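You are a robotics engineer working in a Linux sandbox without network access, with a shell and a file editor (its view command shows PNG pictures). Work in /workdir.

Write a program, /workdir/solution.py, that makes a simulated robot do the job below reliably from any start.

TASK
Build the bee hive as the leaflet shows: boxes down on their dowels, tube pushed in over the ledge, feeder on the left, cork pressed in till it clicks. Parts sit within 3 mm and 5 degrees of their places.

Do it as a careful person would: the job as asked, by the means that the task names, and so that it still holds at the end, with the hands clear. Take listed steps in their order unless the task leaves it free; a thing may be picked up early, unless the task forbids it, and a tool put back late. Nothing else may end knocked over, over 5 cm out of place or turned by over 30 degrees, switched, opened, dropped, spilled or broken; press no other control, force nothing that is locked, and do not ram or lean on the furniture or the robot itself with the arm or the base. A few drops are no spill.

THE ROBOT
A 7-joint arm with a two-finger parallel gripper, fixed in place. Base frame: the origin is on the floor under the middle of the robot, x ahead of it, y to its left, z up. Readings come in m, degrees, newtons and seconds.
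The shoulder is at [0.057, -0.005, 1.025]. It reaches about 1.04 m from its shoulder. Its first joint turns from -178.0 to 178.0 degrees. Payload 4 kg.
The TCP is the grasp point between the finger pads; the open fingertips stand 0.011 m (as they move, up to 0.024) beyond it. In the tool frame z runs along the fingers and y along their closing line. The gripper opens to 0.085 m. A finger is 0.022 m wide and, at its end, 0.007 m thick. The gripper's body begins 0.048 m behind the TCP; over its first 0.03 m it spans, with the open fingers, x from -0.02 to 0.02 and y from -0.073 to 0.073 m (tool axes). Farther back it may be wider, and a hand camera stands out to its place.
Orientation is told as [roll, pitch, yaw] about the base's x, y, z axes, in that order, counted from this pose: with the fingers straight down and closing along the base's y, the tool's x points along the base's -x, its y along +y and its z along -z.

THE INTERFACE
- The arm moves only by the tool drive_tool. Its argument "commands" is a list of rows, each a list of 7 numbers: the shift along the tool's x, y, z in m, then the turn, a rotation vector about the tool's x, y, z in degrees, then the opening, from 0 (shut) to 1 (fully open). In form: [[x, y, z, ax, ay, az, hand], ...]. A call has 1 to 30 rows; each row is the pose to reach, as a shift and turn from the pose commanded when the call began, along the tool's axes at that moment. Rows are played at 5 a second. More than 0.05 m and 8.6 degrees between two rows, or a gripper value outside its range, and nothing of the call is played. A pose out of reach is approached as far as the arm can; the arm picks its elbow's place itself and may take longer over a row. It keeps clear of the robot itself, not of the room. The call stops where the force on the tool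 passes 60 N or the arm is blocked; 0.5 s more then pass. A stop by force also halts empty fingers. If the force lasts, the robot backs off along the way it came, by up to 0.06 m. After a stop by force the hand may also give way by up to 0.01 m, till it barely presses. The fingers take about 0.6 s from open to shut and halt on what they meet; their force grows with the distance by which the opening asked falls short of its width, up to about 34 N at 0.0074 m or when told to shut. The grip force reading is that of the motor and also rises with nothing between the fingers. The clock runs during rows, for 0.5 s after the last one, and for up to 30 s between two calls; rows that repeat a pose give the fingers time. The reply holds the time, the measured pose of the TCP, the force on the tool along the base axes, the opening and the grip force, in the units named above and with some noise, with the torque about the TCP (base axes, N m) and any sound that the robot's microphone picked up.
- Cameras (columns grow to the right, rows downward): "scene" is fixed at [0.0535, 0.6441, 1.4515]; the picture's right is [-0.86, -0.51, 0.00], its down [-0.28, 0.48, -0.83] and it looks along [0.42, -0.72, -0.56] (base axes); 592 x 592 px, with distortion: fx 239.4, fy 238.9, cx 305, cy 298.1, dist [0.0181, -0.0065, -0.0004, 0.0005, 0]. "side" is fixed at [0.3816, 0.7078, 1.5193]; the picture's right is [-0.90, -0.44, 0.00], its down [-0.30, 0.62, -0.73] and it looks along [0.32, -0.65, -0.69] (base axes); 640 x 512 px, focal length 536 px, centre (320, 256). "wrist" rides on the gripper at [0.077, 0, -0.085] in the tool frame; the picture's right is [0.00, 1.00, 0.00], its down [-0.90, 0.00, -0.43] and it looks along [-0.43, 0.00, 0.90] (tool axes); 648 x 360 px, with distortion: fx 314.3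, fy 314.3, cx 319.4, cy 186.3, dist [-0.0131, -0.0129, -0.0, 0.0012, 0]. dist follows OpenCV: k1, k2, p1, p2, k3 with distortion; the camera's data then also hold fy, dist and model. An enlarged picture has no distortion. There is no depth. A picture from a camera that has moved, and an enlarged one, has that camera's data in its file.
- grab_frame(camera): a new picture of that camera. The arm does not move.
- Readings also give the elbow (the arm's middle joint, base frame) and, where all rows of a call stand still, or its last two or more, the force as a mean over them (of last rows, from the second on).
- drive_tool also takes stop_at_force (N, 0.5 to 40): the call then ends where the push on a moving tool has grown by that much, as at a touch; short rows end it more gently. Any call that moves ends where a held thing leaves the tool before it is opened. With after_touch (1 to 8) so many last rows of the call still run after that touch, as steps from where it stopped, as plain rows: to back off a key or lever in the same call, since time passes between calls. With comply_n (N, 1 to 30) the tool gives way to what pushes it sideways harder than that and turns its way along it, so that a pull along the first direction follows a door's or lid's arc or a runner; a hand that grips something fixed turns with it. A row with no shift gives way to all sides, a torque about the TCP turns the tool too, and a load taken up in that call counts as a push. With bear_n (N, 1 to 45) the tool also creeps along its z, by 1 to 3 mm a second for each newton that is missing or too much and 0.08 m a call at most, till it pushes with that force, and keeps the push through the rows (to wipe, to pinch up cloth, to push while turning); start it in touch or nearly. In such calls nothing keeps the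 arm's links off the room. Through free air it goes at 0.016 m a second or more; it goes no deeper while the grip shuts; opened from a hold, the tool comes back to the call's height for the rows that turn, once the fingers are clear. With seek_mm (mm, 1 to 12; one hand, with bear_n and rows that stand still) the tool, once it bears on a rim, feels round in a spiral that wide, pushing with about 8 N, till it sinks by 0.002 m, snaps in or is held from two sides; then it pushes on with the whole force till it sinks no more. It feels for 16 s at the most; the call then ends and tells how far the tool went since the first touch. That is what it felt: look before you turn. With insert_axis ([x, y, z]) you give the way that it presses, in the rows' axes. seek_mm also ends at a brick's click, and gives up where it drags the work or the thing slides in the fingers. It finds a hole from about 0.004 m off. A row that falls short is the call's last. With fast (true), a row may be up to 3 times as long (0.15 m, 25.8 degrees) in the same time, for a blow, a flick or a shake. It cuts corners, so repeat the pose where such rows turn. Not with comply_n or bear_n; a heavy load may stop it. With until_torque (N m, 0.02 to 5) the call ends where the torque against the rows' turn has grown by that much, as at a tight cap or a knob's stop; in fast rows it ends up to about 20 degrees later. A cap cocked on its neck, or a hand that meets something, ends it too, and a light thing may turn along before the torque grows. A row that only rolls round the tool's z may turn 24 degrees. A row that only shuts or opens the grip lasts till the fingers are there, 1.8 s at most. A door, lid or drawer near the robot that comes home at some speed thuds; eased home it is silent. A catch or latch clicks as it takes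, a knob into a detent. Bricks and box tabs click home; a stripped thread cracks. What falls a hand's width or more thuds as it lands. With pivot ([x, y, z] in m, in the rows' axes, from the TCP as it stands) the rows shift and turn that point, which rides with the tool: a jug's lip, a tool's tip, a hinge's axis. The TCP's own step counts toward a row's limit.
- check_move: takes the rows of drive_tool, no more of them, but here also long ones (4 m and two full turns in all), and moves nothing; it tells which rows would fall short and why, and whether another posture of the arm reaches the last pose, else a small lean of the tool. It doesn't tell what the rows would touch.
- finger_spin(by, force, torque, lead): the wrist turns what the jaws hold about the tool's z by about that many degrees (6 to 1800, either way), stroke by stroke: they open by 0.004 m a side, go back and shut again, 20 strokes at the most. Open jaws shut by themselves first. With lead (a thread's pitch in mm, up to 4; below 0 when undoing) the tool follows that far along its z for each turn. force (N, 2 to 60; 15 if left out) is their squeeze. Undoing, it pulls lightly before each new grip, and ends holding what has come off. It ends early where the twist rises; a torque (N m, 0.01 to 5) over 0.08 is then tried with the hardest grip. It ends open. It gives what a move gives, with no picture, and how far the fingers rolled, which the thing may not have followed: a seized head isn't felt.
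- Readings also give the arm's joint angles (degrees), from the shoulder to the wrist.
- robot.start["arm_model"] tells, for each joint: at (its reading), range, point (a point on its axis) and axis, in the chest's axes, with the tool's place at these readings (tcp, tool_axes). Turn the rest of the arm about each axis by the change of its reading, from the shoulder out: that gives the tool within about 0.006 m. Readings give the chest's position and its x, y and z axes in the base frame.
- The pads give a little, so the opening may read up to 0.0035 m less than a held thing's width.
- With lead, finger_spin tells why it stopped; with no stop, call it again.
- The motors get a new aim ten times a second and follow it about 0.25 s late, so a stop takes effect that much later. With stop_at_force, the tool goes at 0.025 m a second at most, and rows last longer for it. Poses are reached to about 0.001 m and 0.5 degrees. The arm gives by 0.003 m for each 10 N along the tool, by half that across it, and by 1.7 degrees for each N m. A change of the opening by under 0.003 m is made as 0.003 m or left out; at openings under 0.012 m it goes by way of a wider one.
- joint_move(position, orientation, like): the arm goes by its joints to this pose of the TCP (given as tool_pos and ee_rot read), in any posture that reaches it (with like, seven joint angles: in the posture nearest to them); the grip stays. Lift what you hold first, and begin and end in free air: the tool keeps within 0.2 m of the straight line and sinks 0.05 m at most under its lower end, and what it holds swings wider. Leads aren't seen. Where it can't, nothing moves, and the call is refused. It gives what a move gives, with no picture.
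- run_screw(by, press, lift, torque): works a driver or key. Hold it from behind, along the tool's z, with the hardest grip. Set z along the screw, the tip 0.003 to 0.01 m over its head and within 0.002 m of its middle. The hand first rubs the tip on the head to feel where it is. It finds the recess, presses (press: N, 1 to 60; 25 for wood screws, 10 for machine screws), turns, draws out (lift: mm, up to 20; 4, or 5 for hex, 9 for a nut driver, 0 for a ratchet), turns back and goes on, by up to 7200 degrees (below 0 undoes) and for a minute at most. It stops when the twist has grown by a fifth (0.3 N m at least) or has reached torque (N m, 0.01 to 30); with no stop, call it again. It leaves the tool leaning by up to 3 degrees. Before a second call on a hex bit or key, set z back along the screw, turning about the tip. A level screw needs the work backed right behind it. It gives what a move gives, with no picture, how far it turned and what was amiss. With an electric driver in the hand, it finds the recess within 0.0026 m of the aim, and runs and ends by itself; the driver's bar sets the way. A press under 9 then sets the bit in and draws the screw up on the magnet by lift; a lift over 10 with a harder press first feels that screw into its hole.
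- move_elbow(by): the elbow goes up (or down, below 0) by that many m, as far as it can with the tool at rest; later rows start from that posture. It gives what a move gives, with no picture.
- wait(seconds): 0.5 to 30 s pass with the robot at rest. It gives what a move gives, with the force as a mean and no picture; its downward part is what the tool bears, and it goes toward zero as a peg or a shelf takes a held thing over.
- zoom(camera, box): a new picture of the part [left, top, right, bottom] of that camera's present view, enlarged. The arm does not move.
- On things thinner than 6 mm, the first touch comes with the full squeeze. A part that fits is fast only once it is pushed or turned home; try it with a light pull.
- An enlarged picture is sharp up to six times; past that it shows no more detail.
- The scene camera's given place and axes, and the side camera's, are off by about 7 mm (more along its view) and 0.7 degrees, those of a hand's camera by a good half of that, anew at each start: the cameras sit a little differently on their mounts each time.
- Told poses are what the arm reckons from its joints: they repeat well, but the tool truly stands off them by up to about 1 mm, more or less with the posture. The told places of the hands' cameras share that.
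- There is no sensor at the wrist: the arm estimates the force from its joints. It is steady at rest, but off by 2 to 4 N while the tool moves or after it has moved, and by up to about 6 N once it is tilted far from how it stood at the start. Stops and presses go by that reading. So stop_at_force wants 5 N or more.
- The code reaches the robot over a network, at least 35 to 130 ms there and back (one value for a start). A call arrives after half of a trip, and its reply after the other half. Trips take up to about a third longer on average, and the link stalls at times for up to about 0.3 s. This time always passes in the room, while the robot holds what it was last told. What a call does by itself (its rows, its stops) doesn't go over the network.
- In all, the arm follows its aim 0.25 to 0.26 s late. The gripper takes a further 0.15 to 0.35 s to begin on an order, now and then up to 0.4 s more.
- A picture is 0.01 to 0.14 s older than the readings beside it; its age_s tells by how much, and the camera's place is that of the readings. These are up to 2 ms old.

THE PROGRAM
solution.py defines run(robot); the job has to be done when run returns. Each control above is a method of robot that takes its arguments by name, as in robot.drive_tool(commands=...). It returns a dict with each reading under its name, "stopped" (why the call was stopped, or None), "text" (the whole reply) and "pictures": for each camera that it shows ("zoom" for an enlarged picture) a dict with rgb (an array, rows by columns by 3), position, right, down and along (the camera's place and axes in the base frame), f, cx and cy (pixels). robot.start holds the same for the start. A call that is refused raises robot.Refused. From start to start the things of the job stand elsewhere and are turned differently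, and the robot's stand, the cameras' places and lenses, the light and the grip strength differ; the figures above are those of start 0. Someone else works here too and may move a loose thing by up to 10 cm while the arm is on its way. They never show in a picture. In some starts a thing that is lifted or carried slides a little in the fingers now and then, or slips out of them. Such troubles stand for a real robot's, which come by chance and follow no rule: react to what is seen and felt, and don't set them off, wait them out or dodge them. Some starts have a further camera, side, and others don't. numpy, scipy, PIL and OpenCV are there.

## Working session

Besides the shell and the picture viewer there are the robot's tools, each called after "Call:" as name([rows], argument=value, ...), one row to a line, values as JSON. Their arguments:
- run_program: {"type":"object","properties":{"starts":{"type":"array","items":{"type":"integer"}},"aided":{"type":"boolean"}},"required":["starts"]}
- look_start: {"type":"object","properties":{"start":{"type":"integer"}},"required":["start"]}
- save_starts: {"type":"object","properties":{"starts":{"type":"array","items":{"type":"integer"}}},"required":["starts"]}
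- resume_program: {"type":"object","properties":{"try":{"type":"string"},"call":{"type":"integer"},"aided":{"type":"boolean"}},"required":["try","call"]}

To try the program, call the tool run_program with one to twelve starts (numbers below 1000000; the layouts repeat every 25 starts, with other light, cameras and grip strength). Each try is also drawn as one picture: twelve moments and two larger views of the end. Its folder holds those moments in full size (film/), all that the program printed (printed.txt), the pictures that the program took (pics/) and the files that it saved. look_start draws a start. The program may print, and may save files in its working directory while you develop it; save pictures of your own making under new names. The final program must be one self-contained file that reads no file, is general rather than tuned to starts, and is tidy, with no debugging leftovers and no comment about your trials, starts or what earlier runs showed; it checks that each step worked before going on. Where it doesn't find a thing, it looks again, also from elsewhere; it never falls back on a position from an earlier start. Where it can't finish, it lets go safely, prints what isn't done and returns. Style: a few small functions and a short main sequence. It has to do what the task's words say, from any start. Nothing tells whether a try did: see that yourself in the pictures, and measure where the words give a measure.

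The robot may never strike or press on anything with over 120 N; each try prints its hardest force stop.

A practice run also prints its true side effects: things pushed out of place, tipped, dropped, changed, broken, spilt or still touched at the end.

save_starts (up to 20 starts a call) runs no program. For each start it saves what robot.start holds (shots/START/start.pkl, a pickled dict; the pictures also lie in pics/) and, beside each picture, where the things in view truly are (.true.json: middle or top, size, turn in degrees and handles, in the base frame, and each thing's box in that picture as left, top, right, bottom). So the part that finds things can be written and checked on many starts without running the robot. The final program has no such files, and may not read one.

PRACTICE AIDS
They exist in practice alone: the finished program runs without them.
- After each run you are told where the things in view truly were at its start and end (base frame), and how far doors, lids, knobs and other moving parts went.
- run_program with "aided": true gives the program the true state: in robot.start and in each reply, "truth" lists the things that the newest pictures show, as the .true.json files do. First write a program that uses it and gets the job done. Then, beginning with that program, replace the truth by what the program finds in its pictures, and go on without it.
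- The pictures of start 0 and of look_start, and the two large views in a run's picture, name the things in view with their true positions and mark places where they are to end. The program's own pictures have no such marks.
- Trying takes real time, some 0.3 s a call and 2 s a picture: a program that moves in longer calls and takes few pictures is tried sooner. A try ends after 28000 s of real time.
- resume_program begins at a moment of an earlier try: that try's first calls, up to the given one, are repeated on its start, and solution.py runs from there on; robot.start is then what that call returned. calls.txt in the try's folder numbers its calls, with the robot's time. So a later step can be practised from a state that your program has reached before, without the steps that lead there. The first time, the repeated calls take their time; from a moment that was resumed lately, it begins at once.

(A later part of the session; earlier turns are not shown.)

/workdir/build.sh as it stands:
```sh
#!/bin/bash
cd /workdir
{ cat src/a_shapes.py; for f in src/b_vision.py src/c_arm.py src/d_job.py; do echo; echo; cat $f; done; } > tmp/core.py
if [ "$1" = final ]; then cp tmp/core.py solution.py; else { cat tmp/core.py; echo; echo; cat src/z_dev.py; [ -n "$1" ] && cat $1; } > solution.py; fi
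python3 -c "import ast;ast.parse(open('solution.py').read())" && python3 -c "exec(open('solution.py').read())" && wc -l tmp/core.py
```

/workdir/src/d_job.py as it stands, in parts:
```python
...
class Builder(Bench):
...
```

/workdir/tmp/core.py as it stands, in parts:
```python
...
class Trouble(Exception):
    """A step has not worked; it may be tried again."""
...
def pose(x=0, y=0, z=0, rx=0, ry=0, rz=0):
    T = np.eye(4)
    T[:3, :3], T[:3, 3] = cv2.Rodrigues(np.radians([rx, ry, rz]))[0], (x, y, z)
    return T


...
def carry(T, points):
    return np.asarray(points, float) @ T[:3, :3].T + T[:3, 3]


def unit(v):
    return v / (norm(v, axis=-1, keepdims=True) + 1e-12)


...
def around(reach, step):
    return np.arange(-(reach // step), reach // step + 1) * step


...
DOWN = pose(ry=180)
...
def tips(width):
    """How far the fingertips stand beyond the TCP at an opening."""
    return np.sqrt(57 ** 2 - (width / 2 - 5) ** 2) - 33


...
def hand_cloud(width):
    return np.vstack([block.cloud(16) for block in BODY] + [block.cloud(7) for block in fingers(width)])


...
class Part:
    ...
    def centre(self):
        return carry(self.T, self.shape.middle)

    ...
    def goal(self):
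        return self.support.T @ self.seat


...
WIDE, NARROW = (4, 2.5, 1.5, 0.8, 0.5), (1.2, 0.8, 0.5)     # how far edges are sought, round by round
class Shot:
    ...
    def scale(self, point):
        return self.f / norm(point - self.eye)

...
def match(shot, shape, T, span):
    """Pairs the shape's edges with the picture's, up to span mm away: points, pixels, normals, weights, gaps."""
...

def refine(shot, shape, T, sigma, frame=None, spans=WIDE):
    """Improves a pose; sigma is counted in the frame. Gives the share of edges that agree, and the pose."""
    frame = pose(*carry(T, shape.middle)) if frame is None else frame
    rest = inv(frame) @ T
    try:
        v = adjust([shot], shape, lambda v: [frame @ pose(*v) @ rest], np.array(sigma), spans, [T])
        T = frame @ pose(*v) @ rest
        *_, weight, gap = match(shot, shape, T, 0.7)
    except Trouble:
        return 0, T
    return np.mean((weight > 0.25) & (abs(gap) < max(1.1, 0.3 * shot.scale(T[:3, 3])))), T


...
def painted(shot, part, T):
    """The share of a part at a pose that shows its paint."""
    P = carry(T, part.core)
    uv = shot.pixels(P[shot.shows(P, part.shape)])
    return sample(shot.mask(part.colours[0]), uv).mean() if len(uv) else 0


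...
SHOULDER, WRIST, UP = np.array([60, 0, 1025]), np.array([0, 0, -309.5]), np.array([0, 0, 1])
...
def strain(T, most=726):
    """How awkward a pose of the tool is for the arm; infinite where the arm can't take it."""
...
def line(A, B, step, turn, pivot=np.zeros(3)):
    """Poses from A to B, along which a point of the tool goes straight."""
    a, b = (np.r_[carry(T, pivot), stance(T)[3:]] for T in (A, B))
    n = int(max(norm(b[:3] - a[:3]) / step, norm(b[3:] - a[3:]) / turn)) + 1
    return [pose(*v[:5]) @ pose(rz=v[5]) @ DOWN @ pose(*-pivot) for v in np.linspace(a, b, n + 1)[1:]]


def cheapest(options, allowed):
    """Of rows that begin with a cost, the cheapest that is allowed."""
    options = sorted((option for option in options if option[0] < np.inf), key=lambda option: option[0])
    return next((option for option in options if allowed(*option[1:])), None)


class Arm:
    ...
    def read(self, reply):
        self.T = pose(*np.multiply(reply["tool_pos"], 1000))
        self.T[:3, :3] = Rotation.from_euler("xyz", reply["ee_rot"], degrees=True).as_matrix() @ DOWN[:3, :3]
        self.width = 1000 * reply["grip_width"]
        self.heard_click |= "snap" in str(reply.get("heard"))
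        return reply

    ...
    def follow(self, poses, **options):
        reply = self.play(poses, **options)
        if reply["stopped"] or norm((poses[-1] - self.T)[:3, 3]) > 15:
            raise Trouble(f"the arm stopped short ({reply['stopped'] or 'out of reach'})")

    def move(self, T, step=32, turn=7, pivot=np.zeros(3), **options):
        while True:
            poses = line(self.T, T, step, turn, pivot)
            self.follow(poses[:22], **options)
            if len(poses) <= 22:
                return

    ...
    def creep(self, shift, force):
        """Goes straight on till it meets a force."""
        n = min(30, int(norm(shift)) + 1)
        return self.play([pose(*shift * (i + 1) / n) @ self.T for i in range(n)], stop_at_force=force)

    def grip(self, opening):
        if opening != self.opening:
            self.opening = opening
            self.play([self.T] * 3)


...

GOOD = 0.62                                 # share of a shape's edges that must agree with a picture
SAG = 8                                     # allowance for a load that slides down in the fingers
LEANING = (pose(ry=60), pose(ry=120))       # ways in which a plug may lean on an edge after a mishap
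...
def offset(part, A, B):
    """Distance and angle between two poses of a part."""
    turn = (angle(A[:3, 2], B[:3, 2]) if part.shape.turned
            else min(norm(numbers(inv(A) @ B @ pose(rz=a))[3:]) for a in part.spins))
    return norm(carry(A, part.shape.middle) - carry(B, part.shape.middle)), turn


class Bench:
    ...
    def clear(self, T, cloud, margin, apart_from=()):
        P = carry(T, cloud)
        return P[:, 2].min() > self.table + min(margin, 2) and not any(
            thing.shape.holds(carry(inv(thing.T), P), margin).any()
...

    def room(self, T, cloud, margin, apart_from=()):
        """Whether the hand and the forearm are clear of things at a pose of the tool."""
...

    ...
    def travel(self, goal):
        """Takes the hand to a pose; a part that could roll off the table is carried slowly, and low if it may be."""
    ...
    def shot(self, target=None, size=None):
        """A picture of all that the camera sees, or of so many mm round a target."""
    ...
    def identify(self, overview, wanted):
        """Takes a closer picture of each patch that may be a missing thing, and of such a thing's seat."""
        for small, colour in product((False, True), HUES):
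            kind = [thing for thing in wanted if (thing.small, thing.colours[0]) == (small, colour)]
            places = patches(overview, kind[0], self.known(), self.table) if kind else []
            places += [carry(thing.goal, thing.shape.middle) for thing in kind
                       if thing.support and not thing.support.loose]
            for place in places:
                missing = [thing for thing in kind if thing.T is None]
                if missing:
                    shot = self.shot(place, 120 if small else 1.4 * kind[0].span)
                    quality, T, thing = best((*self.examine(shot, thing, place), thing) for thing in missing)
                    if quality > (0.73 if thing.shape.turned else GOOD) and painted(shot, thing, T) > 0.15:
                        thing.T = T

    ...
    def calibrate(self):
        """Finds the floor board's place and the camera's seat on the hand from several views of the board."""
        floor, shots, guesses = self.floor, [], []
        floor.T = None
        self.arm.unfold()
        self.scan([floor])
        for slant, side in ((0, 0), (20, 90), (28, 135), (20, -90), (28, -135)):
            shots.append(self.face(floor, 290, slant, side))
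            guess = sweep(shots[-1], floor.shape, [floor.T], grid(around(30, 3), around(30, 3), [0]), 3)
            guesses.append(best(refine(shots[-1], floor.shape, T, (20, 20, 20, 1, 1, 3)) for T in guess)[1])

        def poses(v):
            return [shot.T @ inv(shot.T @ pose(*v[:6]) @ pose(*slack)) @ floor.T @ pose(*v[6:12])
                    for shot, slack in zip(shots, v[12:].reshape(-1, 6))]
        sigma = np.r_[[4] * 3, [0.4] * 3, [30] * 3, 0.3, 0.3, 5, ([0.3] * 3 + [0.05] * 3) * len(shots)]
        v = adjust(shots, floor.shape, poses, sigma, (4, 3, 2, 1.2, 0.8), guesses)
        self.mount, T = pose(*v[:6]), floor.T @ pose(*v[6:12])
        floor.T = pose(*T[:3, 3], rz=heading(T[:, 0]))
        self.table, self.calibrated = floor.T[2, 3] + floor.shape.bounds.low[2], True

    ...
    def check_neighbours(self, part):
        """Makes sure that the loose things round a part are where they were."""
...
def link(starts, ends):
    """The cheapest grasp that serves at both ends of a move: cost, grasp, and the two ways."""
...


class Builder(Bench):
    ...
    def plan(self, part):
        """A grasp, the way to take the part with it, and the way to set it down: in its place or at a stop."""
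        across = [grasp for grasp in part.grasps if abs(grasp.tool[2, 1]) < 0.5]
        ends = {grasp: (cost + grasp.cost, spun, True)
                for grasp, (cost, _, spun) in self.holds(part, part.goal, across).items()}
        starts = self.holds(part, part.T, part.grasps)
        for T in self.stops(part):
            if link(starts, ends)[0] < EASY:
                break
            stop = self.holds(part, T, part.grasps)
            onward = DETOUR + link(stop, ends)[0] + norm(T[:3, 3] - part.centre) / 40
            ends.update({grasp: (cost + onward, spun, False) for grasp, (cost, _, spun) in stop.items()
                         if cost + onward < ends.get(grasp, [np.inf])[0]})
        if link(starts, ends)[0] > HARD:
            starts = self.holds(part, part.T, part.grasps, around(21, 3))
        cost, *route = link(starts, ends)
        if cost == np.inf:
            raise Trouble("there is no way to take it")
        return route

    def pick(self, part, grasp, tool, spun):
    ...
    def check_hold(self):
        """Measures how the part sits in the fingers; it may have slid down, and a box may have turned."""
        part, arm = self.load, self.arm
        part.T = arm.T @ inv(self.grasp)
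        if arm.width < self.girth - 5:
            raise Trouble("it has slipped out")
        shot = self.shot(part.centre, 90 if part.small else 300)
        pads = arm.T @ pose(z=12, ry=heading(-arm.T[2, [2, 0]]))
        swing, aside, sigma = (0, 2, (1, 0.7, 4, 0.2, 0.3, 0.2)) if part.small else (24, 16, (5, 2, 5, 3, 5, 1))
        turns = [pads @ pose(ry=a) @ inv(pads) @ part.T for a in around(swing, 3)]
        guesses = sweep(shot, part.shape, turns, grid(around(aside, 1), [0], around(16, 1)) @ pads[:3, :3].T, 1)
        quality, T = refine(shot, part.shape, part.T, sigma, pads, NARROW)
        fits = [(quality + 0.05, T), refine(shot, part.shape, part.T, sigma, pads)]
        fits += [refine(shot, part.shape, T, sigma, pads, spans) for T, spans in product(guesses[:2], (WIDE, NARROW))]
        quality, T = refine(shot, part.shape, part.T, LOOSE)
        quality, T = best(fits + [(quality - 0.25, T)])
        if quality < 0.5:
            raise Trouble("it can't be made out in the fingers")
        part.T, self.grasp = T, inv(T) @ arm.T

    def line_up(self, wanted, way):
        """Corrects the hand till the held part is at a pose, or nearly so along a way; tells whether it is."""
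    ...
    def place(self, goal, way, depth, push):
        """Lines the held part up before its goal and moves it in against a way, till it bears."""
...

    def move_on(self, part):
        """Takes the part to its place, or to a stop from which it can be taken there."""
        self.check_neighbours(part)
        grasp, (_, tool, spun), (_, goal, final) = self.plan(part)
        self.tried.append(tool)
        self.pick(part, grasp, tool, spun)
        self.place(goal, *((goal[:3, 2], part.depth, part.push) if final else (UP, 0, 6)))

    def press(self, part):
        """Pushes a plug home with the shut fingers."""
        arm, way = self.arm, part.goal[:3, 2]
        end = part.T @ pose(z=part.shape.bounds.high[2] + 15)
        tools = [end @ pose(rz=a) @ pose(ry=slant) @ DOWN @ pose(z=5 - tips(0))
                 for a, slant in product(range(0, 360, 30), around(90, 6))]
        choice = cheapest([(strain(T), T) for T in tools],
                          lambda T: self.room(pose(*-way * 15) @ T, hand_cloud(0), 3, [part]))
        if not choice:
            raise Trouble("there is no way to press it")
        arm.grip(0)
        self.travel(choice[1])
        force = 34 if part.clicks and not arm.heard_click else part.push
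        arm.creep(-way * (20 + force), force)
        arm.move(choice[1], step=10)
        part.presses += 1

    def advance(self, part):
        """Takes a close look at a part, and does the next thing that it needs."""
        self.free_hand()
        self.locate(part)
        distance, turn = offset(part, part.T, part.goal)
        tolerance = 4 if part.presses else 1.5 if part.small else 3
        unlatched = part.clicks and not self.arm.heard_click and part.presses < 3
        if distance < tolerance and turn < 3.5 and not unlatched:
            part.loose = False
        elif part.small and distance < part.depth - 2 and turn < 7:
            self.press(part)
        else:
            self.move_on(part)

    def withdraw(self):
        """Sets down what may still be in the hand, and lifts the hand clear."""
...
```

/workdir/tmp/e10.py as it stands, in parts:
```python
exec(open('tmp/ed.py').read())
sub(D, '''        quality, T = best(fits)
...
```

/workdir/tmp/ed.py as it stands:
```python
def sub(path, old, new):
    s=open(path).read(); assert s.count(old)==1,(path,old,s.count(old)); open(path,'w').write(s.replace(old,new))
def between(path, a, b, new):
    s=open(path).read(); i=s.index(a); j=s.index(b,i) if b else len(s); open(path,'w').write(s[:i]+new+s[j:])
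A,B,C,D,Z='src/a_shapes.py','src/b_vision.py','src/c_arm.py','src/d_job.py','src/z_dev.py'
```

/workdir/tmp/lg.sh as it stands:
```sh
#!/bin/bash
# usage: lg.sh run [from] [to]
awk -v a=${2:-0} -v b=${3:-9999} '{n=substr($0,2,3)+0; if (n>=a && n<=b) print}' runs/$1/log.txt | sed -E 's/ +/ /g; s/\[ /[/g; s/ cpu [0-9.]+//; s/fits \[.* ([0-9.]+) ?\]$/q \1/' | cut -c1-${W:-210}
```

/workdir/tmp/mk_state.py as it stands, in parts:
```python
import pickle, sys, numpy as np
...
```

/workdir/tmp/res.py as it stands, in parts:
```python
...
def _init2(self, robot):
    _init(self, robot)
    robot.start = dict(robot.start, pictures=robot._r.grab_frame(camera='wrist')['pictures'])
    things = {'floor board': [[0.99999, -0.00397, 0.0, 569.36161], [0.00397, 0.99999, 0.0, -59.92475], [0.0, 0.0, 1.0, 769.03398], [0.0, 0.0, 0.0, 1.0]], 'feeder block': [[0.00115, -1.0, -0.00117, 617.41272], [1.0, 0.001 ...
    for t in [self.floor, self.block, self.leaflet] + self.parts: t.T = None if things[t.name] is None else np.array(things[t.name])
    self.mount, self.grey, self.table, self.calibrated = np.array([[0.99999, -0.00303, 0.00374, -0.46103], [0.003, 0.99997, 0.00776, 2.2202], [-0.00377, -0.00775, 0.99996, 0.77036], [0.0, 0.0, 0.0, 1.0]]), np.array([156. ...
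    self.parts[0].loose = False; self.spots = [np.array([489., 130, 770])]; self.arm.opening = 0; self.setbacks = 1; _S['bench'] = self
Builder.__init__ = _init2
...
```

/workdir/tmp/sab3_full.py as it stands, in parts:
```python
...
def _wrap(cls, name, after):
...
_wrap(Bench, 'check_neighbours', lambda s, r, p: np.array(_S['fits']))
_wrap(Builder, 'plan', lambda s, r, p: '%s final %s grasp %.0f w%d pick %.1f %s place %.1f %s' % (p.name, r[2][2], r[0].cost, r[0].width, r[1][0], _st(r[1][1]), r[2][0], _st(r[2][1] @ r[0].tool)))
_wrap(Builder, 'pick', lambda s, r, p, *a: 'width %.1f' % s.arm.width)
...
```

```bash
cd /workdir && cp -r src tmp/src_v5a && cat > tmp/e50.py <<'E'
exec(open('tmp/ed.py').read())
sub(D,'''                    if quality > (0.73 if thing.shape.turned else GOOD) and painted(shot, thing, T) > 0.15:
''','''                    alike = thing.shape.turned or thing is self.floor     # these share their outlines with others
                    if quality > (SURE if alike else GOOD) and painted(shot, thing, T) > 0.15:
''')
sub(D,'''GOOD = 0.62                                 # share of a shape's edges that must agree with a picture
''','''GOOD, SURE = 0.62, 0.73                     # shares of a shape's edges that must agree with a picture
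''')
sub(D,'''        self.mount, T = pose(*v[:6]), floor.T @ pose(*v[6:12])
''','''        if np.median([agreement(shot, floor.shape, T) for shot, T in zip(shots, poses(v))]) < SURE:
            raise Trouble("the views of the floor board don't agree")
        self.mount, T = pose(*v[:6]), floor.T @ pose(*v[6:12])
''')
sub(B,'''def refine(shot, shape, T, sigma, frame=None, spans=WIDE):
    """Improves a pose; sigma is counted in the frame. Gives the share of edges that agree, and the pose."""
''','''def agreement(shot, shape, T):
    """The share of a shape's edges that lie on edges of the picture."""
    *_, weight, gap = match(shot, shape, T, 0.7)
    return np.mean((weight > 0.25) & (abs(gap) < max(1.1, 0.3 * shot.scale(T[:3, 3]))))


def refine(shot, shape, T, sigma, frame=None, spans=WIDE):
    """Improves a pose; sigma is counted in the frame. Gives the agreement and the pose."""
''')
sub(B,'''        *_, weight, gap = match(shot, shape, T, 0.7)
    except Trouble:
        return 0, T
    return np.mean((weight > 0.25) & (abs(gap) < max(1.1, 0.3 * shot.scale(T[:3, 3])))), T
''','''        return agreement(shot, shape, T), T
    except Trouble:
        return 0, T
''')
sub(D,'''        part.T, self.grasp = T, inv(T) @ arm.T

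''','''        slide = offset(part, part.T, T)[0]
        part.T, self.grasp = T, inv(T) @ arm.T
        if part.small and slide > 7:
            raise Trouble("it has slid out to the fingertips")

''')
sub(D,'''        """A grasp, the way to take the part with it, and the way to set it down: in its place or at a stop."""
''','''        """A grasp, a way to take the part with it, and a way to set it down in its place or at a stop, if any."""
''')
sub(D,'''        cost, *route = link(starts, ends)
        if cost == np.inf:
            raise Trouble("there is no way to take it")
        return route
''','''        cost, *route = link(starts, ends)
        return route if cost < np.inf else None
''')
between(D,'''    def move_on(self, part):''','''    def advance(self, part):''','''    def move_on(self, part):
        """Takes the part to its place, or to a stop from which it can be taken there."""
        self.check_neighbours(part)
        route = self.plan(part)
        if not route:
            return self.draw_out(part)
        grasp, (_, tool, spun), (_, goal, final) = route
        self.tried.append(tool)
        self.pick(part, grasp, tool, spun)
        self.place(goal, *((goal[:3, 2], part.depth, part.push) if final else (UP, 0, 6)))

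    def push(self, part, spot, force, stroke=np.zeros(3)):
        """Pushes on a part with the shut fingers, against the z axis of a pose, and draws them along a stroke."""
        arm, way = self.arm, spot[:3, 2]
        tools = [spot @ pose(z=15, rz=a) @ pose(ry=slant) @ DOWN @ pose(z=5 - tips(0))
                 for a, slant in product(range(0, 360, 30), around(90, 6))]
        choice = cheapest([(strain(T) + strain(pose(*stroke) @ T), T) for T in tools], lambda T: all(
            self.room(pose(*k * stroke - way * 15) @ T, hand_cloud(0), 3, [part]) for k in (0, 0.5, 1)))
        if not choice:
            raise Trouble("there is no way to push on it")
        arm.grip(0)
        self.travel(choice[1])
        arm.creep(-way * (20 + force), force)
        if stroke.any():
            arm.move(pose(*stroke) @ arm.T, step=4)
        arm.move(pose(*stroke) @ choice[1], step=10)

    def press(self, part):
        """Pushes a plug home."""
        force = 34 if part.clicks and not self.arm.heard_click else part.push
        self.push(part, part.T @ pose(z=part.shape.bounds.high[2]), force)
        part.presses += 1

    def draw_out(self, part):
        """Draws a plug that lies hemmed in along its axis into the open."""
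        axis, head = unit(part.T[:3, 2] * [1, 1, 0]), part.shape.solids[0]
        strokes = [(norm(part.centre + s - self.floor.centre), s) for s in (35 * axis, -35 * axis)]
        choice = part.shape.turned and abs(part.T[2, 2]) < 0.5 and cheapest(strokes, lambda stroke: all(
            self.clear(pose(*k * stroke + 3 * UP) @ part.T, part.shape.points, 0, [part]) for k in (0.5, 1)))
        if not choice:
            raise Trouble("there is no way to take it")
        self.push(part, pose(*carry(part.T, [0, 0, head.z[-1] - 11]) + UP * head.r.max()), 6, choice[1])
        part.T = pose(*choice[1]) @ part.T

''')
sub(Z,'''lambda s, r, p: '%s final''','''lambda s, r, p: 'none' if not r else '%s final''')
E
python3 tmp/e50.py && grep -n "part.push\|\.push" src/*.py && ./build.sh
```

```text
src/d_job.py:406:        self.place(goal, *((goal[:3, 2], part.depth, part.push) if final else (UP, 0, 6)))
src/d_job.py:426:        force = 34 if part.clicks and not self.arm.heard_click else part.push
src/d_job.py:427:        self.push(part, part.T @ pose(z=part.shape.bounds.high[2]), force)
src/d_job.py:438:        self.push(part, pose(*carry(part.T, [0, 0, head.z[-1] - 11]) + UP * head.r.max()), 6, choice[1])
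1134 tmp/core.py
```

```bash
cd /workdir && sed -i 's/def push(self, part, spot/def push_on(self, part, spot/; s/self\.push(part/self.push_on(part/' src/d_job.py && cat > tmp/sab5.py <<'E'

# ---- practice only: force one draw-out of the tube, stop once the tube is in
_plan5 = Builder.plan
_did = []
def _plan6(self, part):
    if part.name == 'entrance tube' and not _did and not _NATURAL(self):
        _did.append(1); return None
    return _plan5(self, part)
Builder.plan = _plan6
def _NATURAL(b): return norm(b.floor.T[:2, 3] - [620, -11]) < 10 and norm(b.parts[1].centre[:2] - [570, 340]) < 100
_wrap(Builder, 'draw_out', lambda s, r, p: 'expected at %s' % p.centre)
_adv = Builder.advance
def _adv2(self, part):
    _adv(self, part)
    if not self.parts[1].loose:
        for q in self.parts: q.loose = False
Builder.advance = _adv2
E
./build.sh tmp/sab5.py
```

```text
1134 tmp/core.py
```

Call:
run_program(starts=[177,172,175,168,169,171], aided=true)

```text
start 177: the program ran to its end; ended at 208 s after 93 calls; force stops 0; side effects: none; picture: runs/050_start177/film.png
truly, at the start (base frame, m): blue nest box middle [0.522, 0.223, 0.77], turned -92.0 degrees; green brood box middle [0.709, 0.208, 0.77], turned -86.0 degrees; yellow honey box middle [0.534, -0.199, 0.763], turned -83.0 degrees; yellow honey box middle [0.804, -0.171, 0.763], turned -140.0 degrees; red hive lid middle [0.604, -0.384, 0.759], turned -178.0 degrees; syrup feeder middle [0.784, 0.342, 0.77], turned 57.0 degrees; bamboo entrance tube middle [0.564, 0.343, 0.75], turned -105.0 degrees; cork middle [0.646, 0.445, 0.755], turned -118.0 degrees
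truly, at the end (base frame, m): blue nest box middle [0.621, -0.01, 0.8], turned -90.0 degrees; green brood box middle [0.709, 0.208, 0.77], turned -86.0 degrees; yellow honey box middle [0.534, -0.199, 0.763], turned -83.0 degrees; yellow honey box middle [0.804, -0.171, 0.763], turned -140.0 degrees; red hive lid middle [0.604, -0.384, 0.759], turned -178.0 degrees; syrup feeder middle [0.784, 0.342, 0.77], turned 57.0 degrees; bamboo entrance tube middle [0.55, -0.01, 0.795], turned -89.0 degrees; cork middle [0.646, 0.445, 0.755], turned -118.0 degrees
Not done: the cork's click
built 8 calls 93 time 207.8 cpu 75

start 172: the program ran to its end; ended at 255 s after 116 calls; force stops 0; side effects: none; picture: runs/050_start172/film.png
truly, at the start (base frame, m): blue nest box middle [0.53, 0.318, 0.77], turned -92.0 degrees; green brood box middle [0.718, 0.32, 0.77], turned -93.0 degrees; yellow honey box middle [0.557, -0.057, 0.763], turned -97.0 degrees; yellow honey box middle [0.814, -0.047, 0.763], turned -134.0 degrees; red hive lid middle [0.682, -0.265, 0.759], turned -72.0 degrees; syrup feeder middle [0.761, 0.471, 0.77], turned 32.0 degrees; bamboo entrance tube middle [0.514, 0.43, 0.75], turned -90.0 degrees; cork middle [0.546, 0.511, 0.755], turned -41.0 degrees
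truly, at the end (base frame, m): blue nest box middle [0.621, 0.14, 0.8], turned -90.0 degrees; green brood box middle [0.718, 0.32, 0.77], turned -93.0 degrees; yellow honey box middle [0.557, -0.057, 0.763], turned -97.0 degrees; yellow honey box middle [0.814, -0.047, 0.763], turned -134.0 degrees; red hive lid middle [0.682, -0.265, 0.759], turned -72.0 degrees; syrup feeder middle [0.761, 0.471, 0.77], turned 32.0 degrees; bamboo entrance tube middle [0.55, 0.141, 0.795], turned -89.0 degrees; cork middle [0.546, 0.511, 0.755], turned -41.0 degrees
Not done: the cork's click
built 8 calls 116 time 255.1 cpu 101

start 175: the program ran to its end; ended at 243 s after 109 calls; force stops 0; side effects: none; picture: runs/050_start175/film.png
truly, at the start (base frame, m): blue nest box middle [0.596, 0.2, 0.77], turned 6.0 degrees; green brood box middle [0.793, 0.2, 0.77], turned 106.0 degrees; yellow honey box middle [0.616, -0.23, 0.763], turned 23.0 degrees; yellow honey box middle [0.908, -0.071, 0.763], turned -13.0 degrees; red hive lid middle [0.601, -0.442, 0.759], turned -73.0 degrees; syrup feeder middle [0.754, 0.426, 0.77], turned -166.0 degrees; bamboo entrance tube middle [0.535, 0.337, 0.75], turned -60.0 degrees; cork middle [0.617, 0.361, 0.755], turned -57.0 degrees
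truly, at the end (base frame, m): blue nest box middle [0.671, -0.01, 0.8], turned -90.0 degrees; green brood box middle [0.793, 0.2, 0.77], turned 106.0 degrees; yellow honey box middle [0.616, -0.23, 0.763], turned 23.0 degrees; yellow honey box middle [0.908, -0.071, 0.763], turned -13.0 degrees; red hive lid middle [0.601, -0.442, 0.759], turned -73.0 degrees; syrup feeder middle [0.754, 0.426, 0.77], turned -166.0 degrees; bamboo entrance tube middle [0.6, -0.01, 0.795], turned -89.0 degrees; cork middle [0.617, 0.361, 0.755], turned -57.0 degrees
Not done: the cork's click
built 8 calls 109 time 243.4 cpu 87

start 168: the program ran to its end; ended at 247 s after 114 calls; force stops 0; side effects: none; picture: runs/050_start168/film.png
truly, at the start (base frame, m): blue nest box middle [0.524, 0.271, 0.77], turned -94.0 degrees; green brood box middle [0.716, 0.289, 0.77], turned -101.0 degrees; yellow honey box middle [0.572, -0.111, 0.763], turned -80.0 degrees; yellow honey box middle [0.856, -0.045, 0.763], turned -61.0 degrees; red hive lid middle [0.6, -0.313, 0.759], turned 77.0 degrees; syrup feeder middle [0.763, 0.44, 0.77], turned 44.0 degrees; bamboo entrance tube middle [0.517, 0.479, 0.75], turned -73.0 degrees; cork middle [0.604, 0.393, 0.755], turned -99.0 degrees
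truly, at the end (base frame, m): blue nest box middle [0.621, 0.09, 0.8], turned -90.0 degrees; green brood box middle [0.716, 0.289, 0.77], turned -101.0 degrees; yellow honey box middle [0.572, -0.111, 0.763], turned -80.0 degrees; yellow honey box middle [0.856, -0.045, 0.763], turned -61.0 degrees; red hive lid middle [0.6, -0.313, 0.759], turned 77.0 degrees; syrup feeder middle [0.763, 0.44, 0.77], turned 44.0 degrees; bamboo entrance tube middle [0.55, 0.09, 0.795], turned -89.0 degrees; cork middle [0.604, 0.393, 0.755], turned -99.0 degrees
Not done: the cork's click
built 8 calls 114 time 246.9 cpu 92

start 169: the program ran to its end; ended at 234 s after 109 calls; force stops 0; side effects: none; picture: runs/050_start169/film.png
truly, at the start (base frame, m): blue nest box middle [0.601, 0.255, 0.77], turned 93.0 degrees; green brood box middle [0.799, 0.224, 0.77], turned 114.0 degrees; yellow honey box middle [0.591, -0.174, 0.763], turned -98.0 degrees; yellow honey box middle [0.796, -0.184, 0.763], turned -73.0 degrees; red hive lid middle [0.659, -0.396, 0.759], turned 11.0 degrees; syrup feeder middle [0.78, 0.468, 0.77], turned 167.0 degrees; bamboo entrance tube middle [0.535, 0.404, 0.75], turned -80.0 degrees; cork middle [0.601, 0.416, 0.755], turned -155.0 degrees
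truly, at the end (base frame, m): blue nest box middle [0.671, 0.04, 0.8], turned -90.0 degrees; green brood box middle [0.799, 0.224, 0.77], turned 114.0 degrees; yellow honey box middle [0.591, -0.174, 0.763], turned -98.0 degrees; yellow honey box middle [0.796, -0.184, 0.763], turned -73.0 degrees; red hive lid middle [0.659, -0.396, 0.759], turned 11.0 degrees; syrup feeder middle [0.78, 0.468, 0.77], turned 167.0 degrees; bamboo entrance tube middle [0.6, 0.04, 0.795], turned -89.0 degrees; cork middle [0.601, 0.416, 0.755], turned -155.0 degrees
Not done: the cork's click
built 8 calls 109 time 234.1 cpu 81

start 171: the program ran to its end; ended at 359 s after 164 calls; force stops 0; side effects: none; picture: runs/050_start171/film.png
truly, at the start (base frame, m): blue nest box middle [0.474, 0.201, 0.77], turned -85.0 degrees; green brood box middle [0.715, 0.153, 0.77], turned 46.0 degrees; yellow honey box middle [0.509, -0.205, 0.763], turned -72.0 degrees; yellow honey box middle [0.789, -0.143, 0.763], turned -45.0 degrees; red hive lid middle [0.558, -0.416, 0.759], turned 88.0 degrees; syrup feeder middle [0.526, 0.32, 0.77], turned 105.0 degrees; bamboo entrance tube middle [0.428, 0.373, 0.75], turned -71.0 degrees; cork middle [0.613, 0.47, 0.755], turned 100.0 degrees
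truly, at the end (base frame, m): blue nest box middle [0.571, -0.01, 0.8], turned -90.0 degrees; green brood box middle [0.715, 0.153, 0.77], turned 46.0 degrees; yellow honey box middle [0.509, -0.205, 0.763], turned -72.0 degrees; yellow honey box middle [0.789, -0.143, 0.763], turned -45.0 degrees; red hive lid middle [0.558, -0.416, 0.759], turned 88.0 degrees; syrup feeder middle [0.526, 0.32, 0.77], turned 105.0 degrees; bamboo entrance tube middle [0.5, -0.01, 0.795], turned -74.0 degrees; cork middle [0.613, 0.47, 0.755], turned 100.0 degrees
nest box: it has been moved
entrance tube: the arm stopped short (stopped in row 7: the held thing left the tool; the commanded pose is now the measured one)
Not done: the cork's click
built 8 calls 164 time 359.4 cpu 151
```

```bash
cd /workdir && for s in 177 172 175 168 169 171; do echo == $s; W=230 tmp/lg.sh 050_start$s | grep -v "recognise\|check_neigh\|nest box" | grep -A12 "plan none\|locate entrance" | cut -c1-200| head -16; done; python3 - <<'E'
import re
for s in (177,172,175,168,169,171):
    print(s,[l.strip()[:60] for l in open(f'/workdir/runs/050_start{s}/log.txt') if 'floor board' in l])
E
```

```text
== 177
[67 148] locate entrance tube at [589.94 334.89 751.25 -119.09 16.03 119.08] off goal [-42.89 346.57 -12.36 0.48 23.6 178.26] err [0.86 -1.23 1.25] yawerr -0.3 tilt 15 q 0.98
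[68 148] plan entrance tube final True grasp 10 w21 pick 0.0 [551. 346. 767. -0. -0. 165.] place 9.6 [535. -11. 811. -0. -0. 180.] fits []
[77 169] pick width 20.7 q 0.96
[81 186] check_hold change [0.22 0.64 -0.7 -0. -0.02 0.06] off goal [1.19 -0.55 37.22 0. 0.32 179.98] w 20.7 err [0.59 -1.62 1.34] yawerr -36.0 tilt 15 q 0.94
[83 188] check_hold change [-0.02 0.11 0.04 -0. -0.01 0.01] off goal [0.22 -0.13 31.75 0.02 0.34 179.98] w 20.7 err [0.08 -1.22 1.4 ] yawerr -37.3 tilt 15 q 0.76
[84 194] drive_tool {'stop_at_force': 14} pos [0.5361, -0.0109, 0.8114] F [-1.9, -1.6, -0.3] M [0.03, -0.24, -0.05] w 0.0207 STOP stopped in row 25: touch as the tool got
[91 204] locate entrance tube at [575.03 -11.65 795.12 -0.36 -90.33 0. ] off goal [-0.34 -0.2 0.8 0.03 -0.04 0. ] err [-0.97 -1.54 -0.03] yawerr 144.0 tilt 15 q 0.77
== 172
[70 167] locate entrance tube at [539.57 429.09 750.92 -127.11 0.34 127.14] off goal [-43.38 288.42 38.14 0.14 -0.06 179.83] err [-0.43 -0.77 0.93] yawerr 179.7 tilt 15 q 0.98
[76 180] drive_tool {'stop_at_force': 6} pos [0.4985, 0.4289, 0.7849] F [0.2, 0.5, 2.6] M [0.0, 0.01, 0.18] w 0.0 STOP stopped in row 16: touch as the tool got
[78 183] draw_out expected at [548.57 429.04 750.93] fits []
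[86 195] locate entrance tube at [539.07 429.09 751.11 -127.09 0.36 127.14] off goal [-43.19 288.42 38.64 0.15 -0.03 179.83] err [0.07 -0.76 0.12] yawerr 179.7 tilt 15 q 0.97
[87 195] plan entrance tube final True grasp 10 w21 pick 0.0 [499. 429. 767. 0. 0. 180.] place 9.6 [535. 141. 811. -0. -0. 180.] fits []
[96 213] pick width 20.7 q 0.94
[100 226] check_hold change [-0.2 0.73 -0.08 -0. 0.05 0.18] off goal [0.16 -0.77 38.26 -0.27 0.36 179.93] w 20.7 err [-0.35 -0.7 0.21] yawerr -23.3 tilt 16 q 0.98
[102 228] check_hold change [0.09 -0.09 -0.18 0. 0. 0.06] off goal [0.03 0.27 31.25 -0.19 0.33 -179.67] w 20.7 err [0.66 -0.91 0.22] yawerr -95.7 tilt 16 q 0.86
[103 232] drive_tool {'stop_at_force': 14} pos [0.5138, 0.1414, 0.8115] F [-0.4, -0.7, 0.6] M [-0.2, -0.13, -0.04] w 0.0207 STOP stopped in row 12: touch as the tool got
[106 235] check_hold change [-0.25 0.07 0.05 -0. 0.04 -0. ] off goal [0.31 -0.02 31.12 0.34 0.02 -179.77] w 20.7 err [-0.21 -1.1 0.35] yawerr -54.6 tilt 16 q 0.86
[107 241] drive_tool {'stop_at_force': 14} pos [0.5367, 0.1415, 0.8114] F [-0.9, -1.6, 0.9] M [-0.11, 0.02, -0.07] w 0.0207 STOP stopped in row 26: touch as the tool got
[114 251] locate entrance tube at [575.41 139.9 794.94 -0.44 -90.13 -0.17] off goal [-0.27 -0.68 0.5 -0.05 -0.06 -0. ] err [-0.59 -0.93 -0.12] yawerr 125.5 tilt 17 q 0.77
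== 175
[67 160] locate entrance tube at [557.07 349.75 751.21 110.16 29.89 -110.2 ] off goal [-42.19 360.41 66.89 -0.23 -47.04 173.32] err [-0.36 -0.4 1.22] yawerr -179.6 tilt 15 q 0.98
[73 173] drive_tool {'stop_at_force': 6} pos [0.5223, 0.3293, 0.7846] F [-0.4, 0.0, 0.4] M [0.05, -0.25, 0.06] w 0.0 STOP stopped in row 18: touch as the tool got
[75 177] draw_out expected at [504.44 318.91 751.22] fits []
[83 188] locate entrance tube at [556.57 349.01 751.17 110.42 29.53 -110.45] off goal [-42.23 359.67 67.39 -0.23 -46.4 173.49] err [-0.96 0.03 1.18] yawerr 179.9 tilt 15 q 0.98
[84 188] plan entrance tube final True grasp 10 w21 pick 0.0 [521. 329. 767. -0. 0. 210.] place 9.6 [583. -10. 812. -0. 0. 180.] fits []
[93 205] pick width 20.8 q 0.9
[97 221] check_hold change [0.25 0. 0.32 -0. -0.07 0. ] off goal [0.01 -0.02 37.31 0.03 -0.16 179.95] w 20.8 err [-0.36 -0.39 1.22] yawerr -100.4 tilt 15 q 0.95
[99 223] check_hold change [-0.13 0.03 0.01 -0. -0.02 -0.02] off goal [0.2 0.46 31.65 0.07 -0.19 179.95] w 20.8 err [-0.69 0.09 1.41] yawerr -103.4 tilt 15 q 0.87
[100 230] drive_tool {'stop_at_force': 14} pos [0.5852, -0.0098, 0.8127] F [-0.3, -0.1, 0.0] M [-0.02, -0.2, -0.08] w 0.0208 STOP stopped in row 26: touch as the tool got
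[107 239] locate entrance tube at [624.84 -10.68 795.73 -0.34 -89.98 0.37] off goal [-0.42 -0.35 -0.88 0.03 -0.04 -0. ] err [-1.16 -0.69 0.74] yawerr 87.1 tilt 15 q 0.69
== 168
[72 160] locate entrance tube at [541.66 485.79 750.61 118.6 16.87 -118.6 ] off goal [-43.33 396.48 37.34 -0.17 -26.04 177.95] err [-0.31 -0.46 0.61] yawerr -0.8 tilt 15 q 0.94
[78 175] drive_tool {'stop_at_force': 6} pos [0.5021, 0.4742, 0.7851] F [0.8, 0.2, 0.2] M [0.01, 0.21, 0.11] w 0.0 STOP stopped in row 15: touch as the tool got
[80 179] draw_out expected at [483.08 468.78 750.61] fits []
[88 191] locate entrance tube at [535.17 484.08 750.63 118.54 16.96 -118.55] off goal [-43.32 394.71 43.81 -0.16 -26.19 177.93] err [-0.78 -0.22 -0.36] yawerr 179.3 tilt 15 q 0.96
[89 191] plan entrance tube final True grasp 10 w21 pick 0.0 [496. 473. 766. -0. 0. 196.] place 9.6 [535. 90. 811. -0. 0. 180.] fits []
[98 209] pick width 20.8 q 0.85
[102 226] check_hold change [-0.15 1.11 -0.67 -0.01 0. 0.21] off goal [0.49 -1.22 37.94 -0.29 0.71 179.83] w 20.8 err [-0.04 -1.34 -0.44] yawerr -3.0 tilt 17 q 0.96
[104 228] check_hold change [0.12 -0.21 0.28 0. -0.03 0.06] off goal [-0.38 0.06 30.52 -0.37 -0.03 -179.76] w 20.8 err [0.38 -0.33 -0.12] yawerr -128.8 tilt 17 q 0.91
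[105 234] drive_tool {'stop_at_force': 14} pos [0.5364, 0.0905, 0.8105] F [-0.9, -0.6, -1.6] M [0.09, -0.07, 0.04] w 0.0208 STOP stopped in row 25: touch as the tool got
[112 243] locate entrance tube at [575.07 88.56 794.83 -0.52 -89.95 -0.25] off goal [-0.24 -0.6 0.83 -0.04 -0.04 -0. ] err [-0.93 -1.22 -0.15] yawerr 73.8 tilt 18 q 0.66
== 169
[67 152] locate entrance tube at [560.35 406.69 750.54 122.36 10.06 -122.39] off goal [-41.03 367.42 66. -0.15 -15.27 178.85] err [-0.3 -1.56 0.55] yawerr 179.4 tilt 15 q 0.96
[73 165] drive_tool {'stop_at_force': 6} pos [0.5194, 0.3994, 0.7843] F [1.2, 1.9, 2.9] M [-0.4, 0.27, -0.02] w 0.0 STOP stopped in row 15: touch as the tool got
[75 168] draw_out expected at [500.17 396.73 750.55] fits []
[83 180] locate entrance tube at [561.17 406.69 750.55 122.67 9.47 -122.7 ] off goal [-41.02 367.42 65.18 -0.15 -14.38 178.92] err [-0.53 -1.3 -0.44] yawerr 179.8 tilt 15 q 0.95
[84 180] plan entrance tube final True grasp 10 w21 pick 0.0 [521. 400. 766. -0. 0. 189.] place 9.6 [584. 40. 811. -1. 0. 180.] fits []
[93 197] pick width 20.7 q 0.93
[97 213] check_hold change [0.2 0.02 -0.53 -0. -0.01 0.03] off goal [-0.11 0.45 37.49 0.55 0.41 179.89] w 20.7 err [-1.41 -0.79 0.89] yawerr -135.5 tilt 14 q 0.95
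[99 215] check_hold change [0.01 -0.17 0.12 0. -0.01 0. ] off goal [-0.4 0.21 31.42 -0.24 0.37 -179.71] w 20.7 err [-1.35 -0.29 0.52] yawerr -105.7 tilt 14 q 0.84
[100 220] drive_tool {'stop_at_force': 14} pos [0.5851, 0.0395, 0.811] F [-1.1, 0.4, 2.2] M [-0.13, -0.02, 0.05] w 0.0207 STOP stopped in row 24: touch as the tool got
[107 230] locate entrance tube at [624.26 38.63 794.34 -0.65 -89.97 0.15] off goal [-0.45 -0.61 -0.19 0.05 -0.04 0. ] err [-1.74 -1.23 -0.65] yawerr 86.0 tilt 15 q 0.92
== 171
[92 204] locate entrance tube at [451.56 382.06 751.09 116.8 19.85 -116.83] off goal [-42.27 391.1 72.33 -0.02 -29.82 177.2 ] err [-0.99 0.47 1.09] yawerr -179.7 tilt 15 q 0.98
[98 217] drive_tool {'stop_at_force': 6} pos [0.413, 0.3687, 0.7845] F [-1.8, 0.5, -2.1] M [-0.07, -0.22, 0.19] w 0.0 STOP stopped in row 16: touch as the tool got
[100 220] draw_out expected at [393.98 361.91 751.09] fits []
[108 231] locate entrance tube at [447.54 381.41 751.02 116.44 20.45 -116.45] off goal [-42.34 390.46 76.35 -0.03 -30.8 177.03] err [-0.91 0.55 1.02] yawerr 179.9 tilt 15 q 0.98
[109 231] plan entrance tube final True grasp 10 w21 pick 0.0 [409. 368. 767. -0. 0. 200.] place 9.6 [485. -9. 811. -0. -0. 180.] fits []
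[118 250] pick width 20.7 q 0.94
[119 255] drive_tool {} pos [0.4178, 0.3247, 0.7836] F [-2.4, -0.4, -1.2] M [0.05, -0.28, 0.14] w 0.0 STOP stopped in row 7: the held thing left the tool; the commanded pose is now the measured one
[134 295] locate entrance tube at [465.02 348.99 751.05 118.01 17.87 -118.02] off goal [-42.49 357.99 58.97 -0.02 -26.62 177.71] err [-0.81 0.29 1.05] yawerr -179.8 tilt 75 q 0.97
[135 295] plan entrance tube final True grasp 10 w21 pick 0.0 [426. 337. 767. -0. 0. 197.] place 9.6 [485. -9. 811. -0. -0. 180.] fits []
[144 315] pick width 20.7 q 0.92
[148 331] check_hold change [0.11 -0.17 0.5 0. -0.08 -0.03] off goal [-0.35 0.49 37.54 0.3 0.22 -179.91] w 20.7 err [-0.41 0.64 1.02] yawerr -59.0 tilt 75 q 0.97
[150 333] check_hold change [-0.3 -0.06 0.48 0. -0.06 -0.01] off goal [-0.83 -0.18 31.19 -0.57 -0.23 -179.91] w 20.7 err [-1.06 1.12 0.8 ] yawerr -126.2 tilt 75 q 0.84
[151 336] drive_tool {'stop_at_force': 14} pos [0.4627, -0.0091, 0.8124] F [-1.6, 0.5, -0.2] M [-0.02, -0.2, 0.11] w 0.0207 STOP stopped in row 11: touch as the tool got
[154 340] check_hold change [-0.08 0.1 -0.19 -0. 0.04 0.02] off goal [0.51 -0.3 31.28 0.44 -0.27 -179.91] w 20.7 err [-1.16 1.02 -0.15] yawerr -53.4 tilt 75 q 0.9
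[155 346] drive_tool {'stop_at_force': 14} pos [0.4853, -0.0087, 0.8124] F [-1.7, -0.6, -1.1] M [-0.07, 0.02, 0.04] w 0.0207 STOP stopped in row 25: touch as the tool got
[162 355] locate entrance tube at [525.23 -9.25 797.36 131.04 -0.88 -123.39] off goal [1.87 -0.69 -0.1 5.36 -0.92 -179.82] err [-0.73 0.92 0.8 ] yawerr -22.9 tilt 77 q 0.96
177 ['[  5    10]     recognise floor board [ 800. -169.] level 74', '[  6    10]     recognise floor board [620. -13.] level 740 ']
172 ['[  5    10]     recognise floor board [812. -46.] level 740 ', '[  6    10]     recognise floor board [560. -58.] level 740 ', '[  7    10]     recognise floor board [623. 134.] level 740 ']
175 ['[  5    10]     recognise floor board [899. -79.] level 740 ', '[  6    10]     recognise floor board [ 614. -235.] level 74', '[  7    10]     recognise floor board [668. -19.] level 740 ']
168 ['[  5    10]     recognise floor board [854. -43.] level 740 ', '[  6    10]     recognise floor board [ 575. -109.] level 74', '[  7    10]     recognise floor board [623.  89.] level 740 ']
169 ['[  5    10]     recognise floor board [ 791. -181.] level 74', '[  6    10]     recognise floor board [665.  41.] level 740 ']
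171 ['[  5    11]     recognise floor board [ 791. -139.] level 74', '[  6    11]     recognise floor board [575. -13.] level 740 ']
```

```bash
cd /workdir && cat > tmp/e51.py <<'E'
exec(open('tmp/ed.py').read())
sub(D,'''arm.move(pose(*stroke) @ arm.T, step=4)''','''arm.follow([arm.T] * 5 + line(arm.T, pose(*stroke) @ arm.T, 3, 3), bear_n=force)''')
E
python3 tmp/e51.py && python3 tmp/mk_state.py 049_start177 84 && cat >> tmp/res.py <<'E'
_wrap(Builder, 'draw_out', lambda s, r, p: 'expected at %s' % p.centre)
E
sed -i 's/self.arm.opening = 0;/self.arm.opening = OPEN;/; s/np.array(\[489., 130, 770\])/np.array([522., 223, 770])/' tmp/res.py && ./build.sh tmp/res.py
```

```text
1134 tmp/core.py
```

Call:
resume_program(try="049_start177", call=84, aided=true)

```text
start 177: the program ran to its end; ended at 445 s after 93 calls; force stops 0; side effects: none; picture: runs/051_start177/film.png
truly, at the start (base frame, m): blue nest box middle [0.522, 0.223, 0.77], turned -92.0 degrees; green brood box middle [0.709, 0.208, 0.77], turned -86.0 degrees; yellow honey box middle [0.534, -0.199, 0.763], turned -83.0 degrees; yellow honey box middle [0.804, -0.171, 0.763], turned -140.0 degrees; red hive lid middle [0.604, -0.384, 0.759], turned -178.0 degrees; syrup feeder middle [0.784, 0.342, 0.77], turned 57.0 degrees; bamboo entrance tube middle [0.564, 0.343, 0.75], turned -105.0 degrees; cork middle [0.646, 0.445, 0.755], turned -118.0 degrees
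truly, at the end (base frame, m): blue nest box middle [0.621, -0.011, 0.8], turned -90.0 degrees; green brood box middle [0.709, 0.208, 0.77], turned -86.0 degrees; yellow honey box middle [0.534, -0.199, 0.763], turned -83.0 degrees; yellow honey box middle [0.804, -0.171, 0.763], turned -140.0 degrees; red hive lid middle [0.604, -0.384, 0.759], turned -178.0 degrees; syrup feeder middle [0.784, 0.342, 0.77], turned 57.0 degrees; bamboo entrance tube middle [0.55, -0.01, 0.795], turned 90.0 degrees; cork middle [0.646, 0.445, 0.755], turned -118.0 degrees
entrance tube: it is not where it was
Not done: the cork's click
built 8 calls 92 time 445.0 cpu 100
```

```bash
cd /workdir && W=250 tmp/lg.sh 051_start177 | grep -v "recognise" ; ls runs/051_start177; python3 -c "
import cv2,numpy as np,glob
fs=sorted(glob.glob('runs/051_start177/v*_face.jpg'))[:4]
ims=[cv2.resize(cv2.imread(f),(648,360)) for f in fs]
cv2.imwrite('tmp/a.png',np.vstack([np.hstack(ims[i:i+2]) for i in range(0,4,2)]))"
```

```text
[3 201] locate entrance tube at [634.06 276.83 751.66 -81.93 60.14 81.92] off goal [-43.38 288.83 -56.26 0.29 106. 145.35] err [0.26 -1.37 0.65] yawerr 0.4 tilt 46 q 0.89
[4 201] check_neighbours [0.79 0.94] q 0.94
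[4 201] plan none fits []
[9 238] drive_tool {'stop_at_force': 6} pos [0.6214, 0.3153, 0.7843] F [-1.1, -0.4, -0.5] M [0.02, -0.04, 0.02] w 0.0 STOP stopped in row 17: touch as the tool got
[10 242] drive_tool {'bear_n': 6} pos [0.6106, 0.349, 0.7793] F [0.7, -0.9, 0.3] M [0.04, 0.24, 0.01] w 0.0 
[11 243] draw_out expected at [615.77 335.02 751.65] fits []
[19 254] locate entrance tube at [637.27 278.74 751.77 -84.03 58.41 84.01] off goal [-43.27 290.77 -59.46 0.28 102.21 148.03] err [0.21 -1.89 0.76] yawerr 0.4 tilt 45 q 0.88
[20 254] check_neighbours [0.8 0.95] q 0.95
[20 254] plan none fits []
[25 288] drive_tool {'stop_at_force': 6} pos [0.6224, 0.3176, 0.7841] F [0.1, 0.0, 0.4] M [-0.09, 0.06, -0.08] w 0.0 STOP stopped in row 17: touch as the tool got
[26 292] drive_tool {'bear_n': 6} pos [0.6104, 0.3497, 0.7792] F [-0.5, -1.1, 0.8] M [0.15, -0.07, -0.04] w 0.0 
[27 293] draw_out expected at [616.01 335.92 751.76] fits []
[35 305] locate entrance tube at [625.52 280.4 751.33 -74.06 66.09 74.05] off goal [-43.69 292.36 -47.7 0.3 119.37 134.61] err [0.57 -1.77 0.32] yawerr 0.5 tilt 67 q 0.95
[36 305] check_neighbours [0.87 0.96] q 0.96
[36 305] plan none fits []
[41 340] drive_tool {'stop_at_force': 6} pos [0.621, 0.3208, 0.7844] F [-0.6, -1.1, 0.8] M [0.05, 0.06, 0.0] w 0.0 STOP stopped in row 16: touch as the tool got
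[42 344] drive_tool {'bear_n': 6} pos [0.616, 0.3573, 0.7846] F [-1.2, 1.8, 3.8] M [-0.26, 0.0, -0.14] w 0.0 
[43 344] draw_out expected at [618.6 341.01 751.32] fits []
[48 350] locate TROUBLE it is not where it was q 0.5
[55 366] locate entrance tube at [542.22 269.63 751.61 -78.51 62.83 78.5 ] off goal [-43.32 281.07 35.53 0.29 111.97 140.81] err [0.52 -2.01 0.6 ] yawerr 179.7 tilt 178 q 0.97
[56 366] check_neighbours [] fits []
[56 366] plan entrance tube final True grasp 10 w21 pick 1.0 [533. 309. 767. -0. -0. 103.] place 9.6 [535. -11. 812. -0. -0. 180.] fits []
[65 389] pick width 21.5 q 0.98
[69 406] check_hold change [0.81 0.85 0.02 -0. 0.02 -0.03] off goal [0.08 -1.29 37.46 -0.27 0.29 -179.9 ] w 21.5 err [0.48 -1.48 1.03] yawerr 74.9 tilt 179 q 0.91
[71 408] check_hold change [0.06 0.16 -0.06 -0. 0.04 -0.04] off goal [0.45 0.04 31.6 -0.42 0.43 179.8 ] w 21.5 err [0.34 -0.98 1.2 ] yawerr 179.4 tilt 179 q 0.85
[72 414] drive_tool {'stop_at_force': 14} pos [0.5359, -0.0108, 0.8122] F [-1.6, 1.1, -0.2] M [-0.36, -0.07, 0.04] w 0.0215 STOP stopped in row 25: touch as the tool got
[79 424] locate entrance tube at [576.84 -11.65 799.2 -131.66 0.41 122.39] off goal [3.23 -0.16 -0.9 -6.42 0.01 179.69] err [0.91 -1.49 2.31] yawerr 179.6 tilt 176 q 0.91
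[84 434] drive_tool {'stop_at_force': 14} pos [0.5118, -0.0118, 0.8133] F [-3.0, 0.2, -0.4] M [0.07, -0.13, 0.0] w 0.0 STOP stopped in row 11: touch as the tool got
[90 441] locate entrance tube at [575.69 -11.42 795.67 -0.4 -90.12 -0.08] off goal [-0.3 0.08 0.25 0.05 -0.03 0. ] err [-0.31 -1.28 0.61] yawerr -59.9 tilt 176 q 0.7
calls.pkl
calls.txt
film
film.png
log.txt
pics
printed.txt
solution.py
v003_face.jpg
v004_check_neighbours.jpg
v016_face.jpg
v019_face.jpg
v020_check_neighbours.jpg
v032_face.jpg
v035_face.jpg
v036_check_neighbours.jpg
v048_face.jpg
v051_scan.jpg
v052_identify.jpg
v055_face.jpg
v056_check_neighbours.jpg
v061_pick.jpg
v069_check_hold.jpg
v071_check_hold.jpg
v079_face.jpg
v090_face.jpg
```

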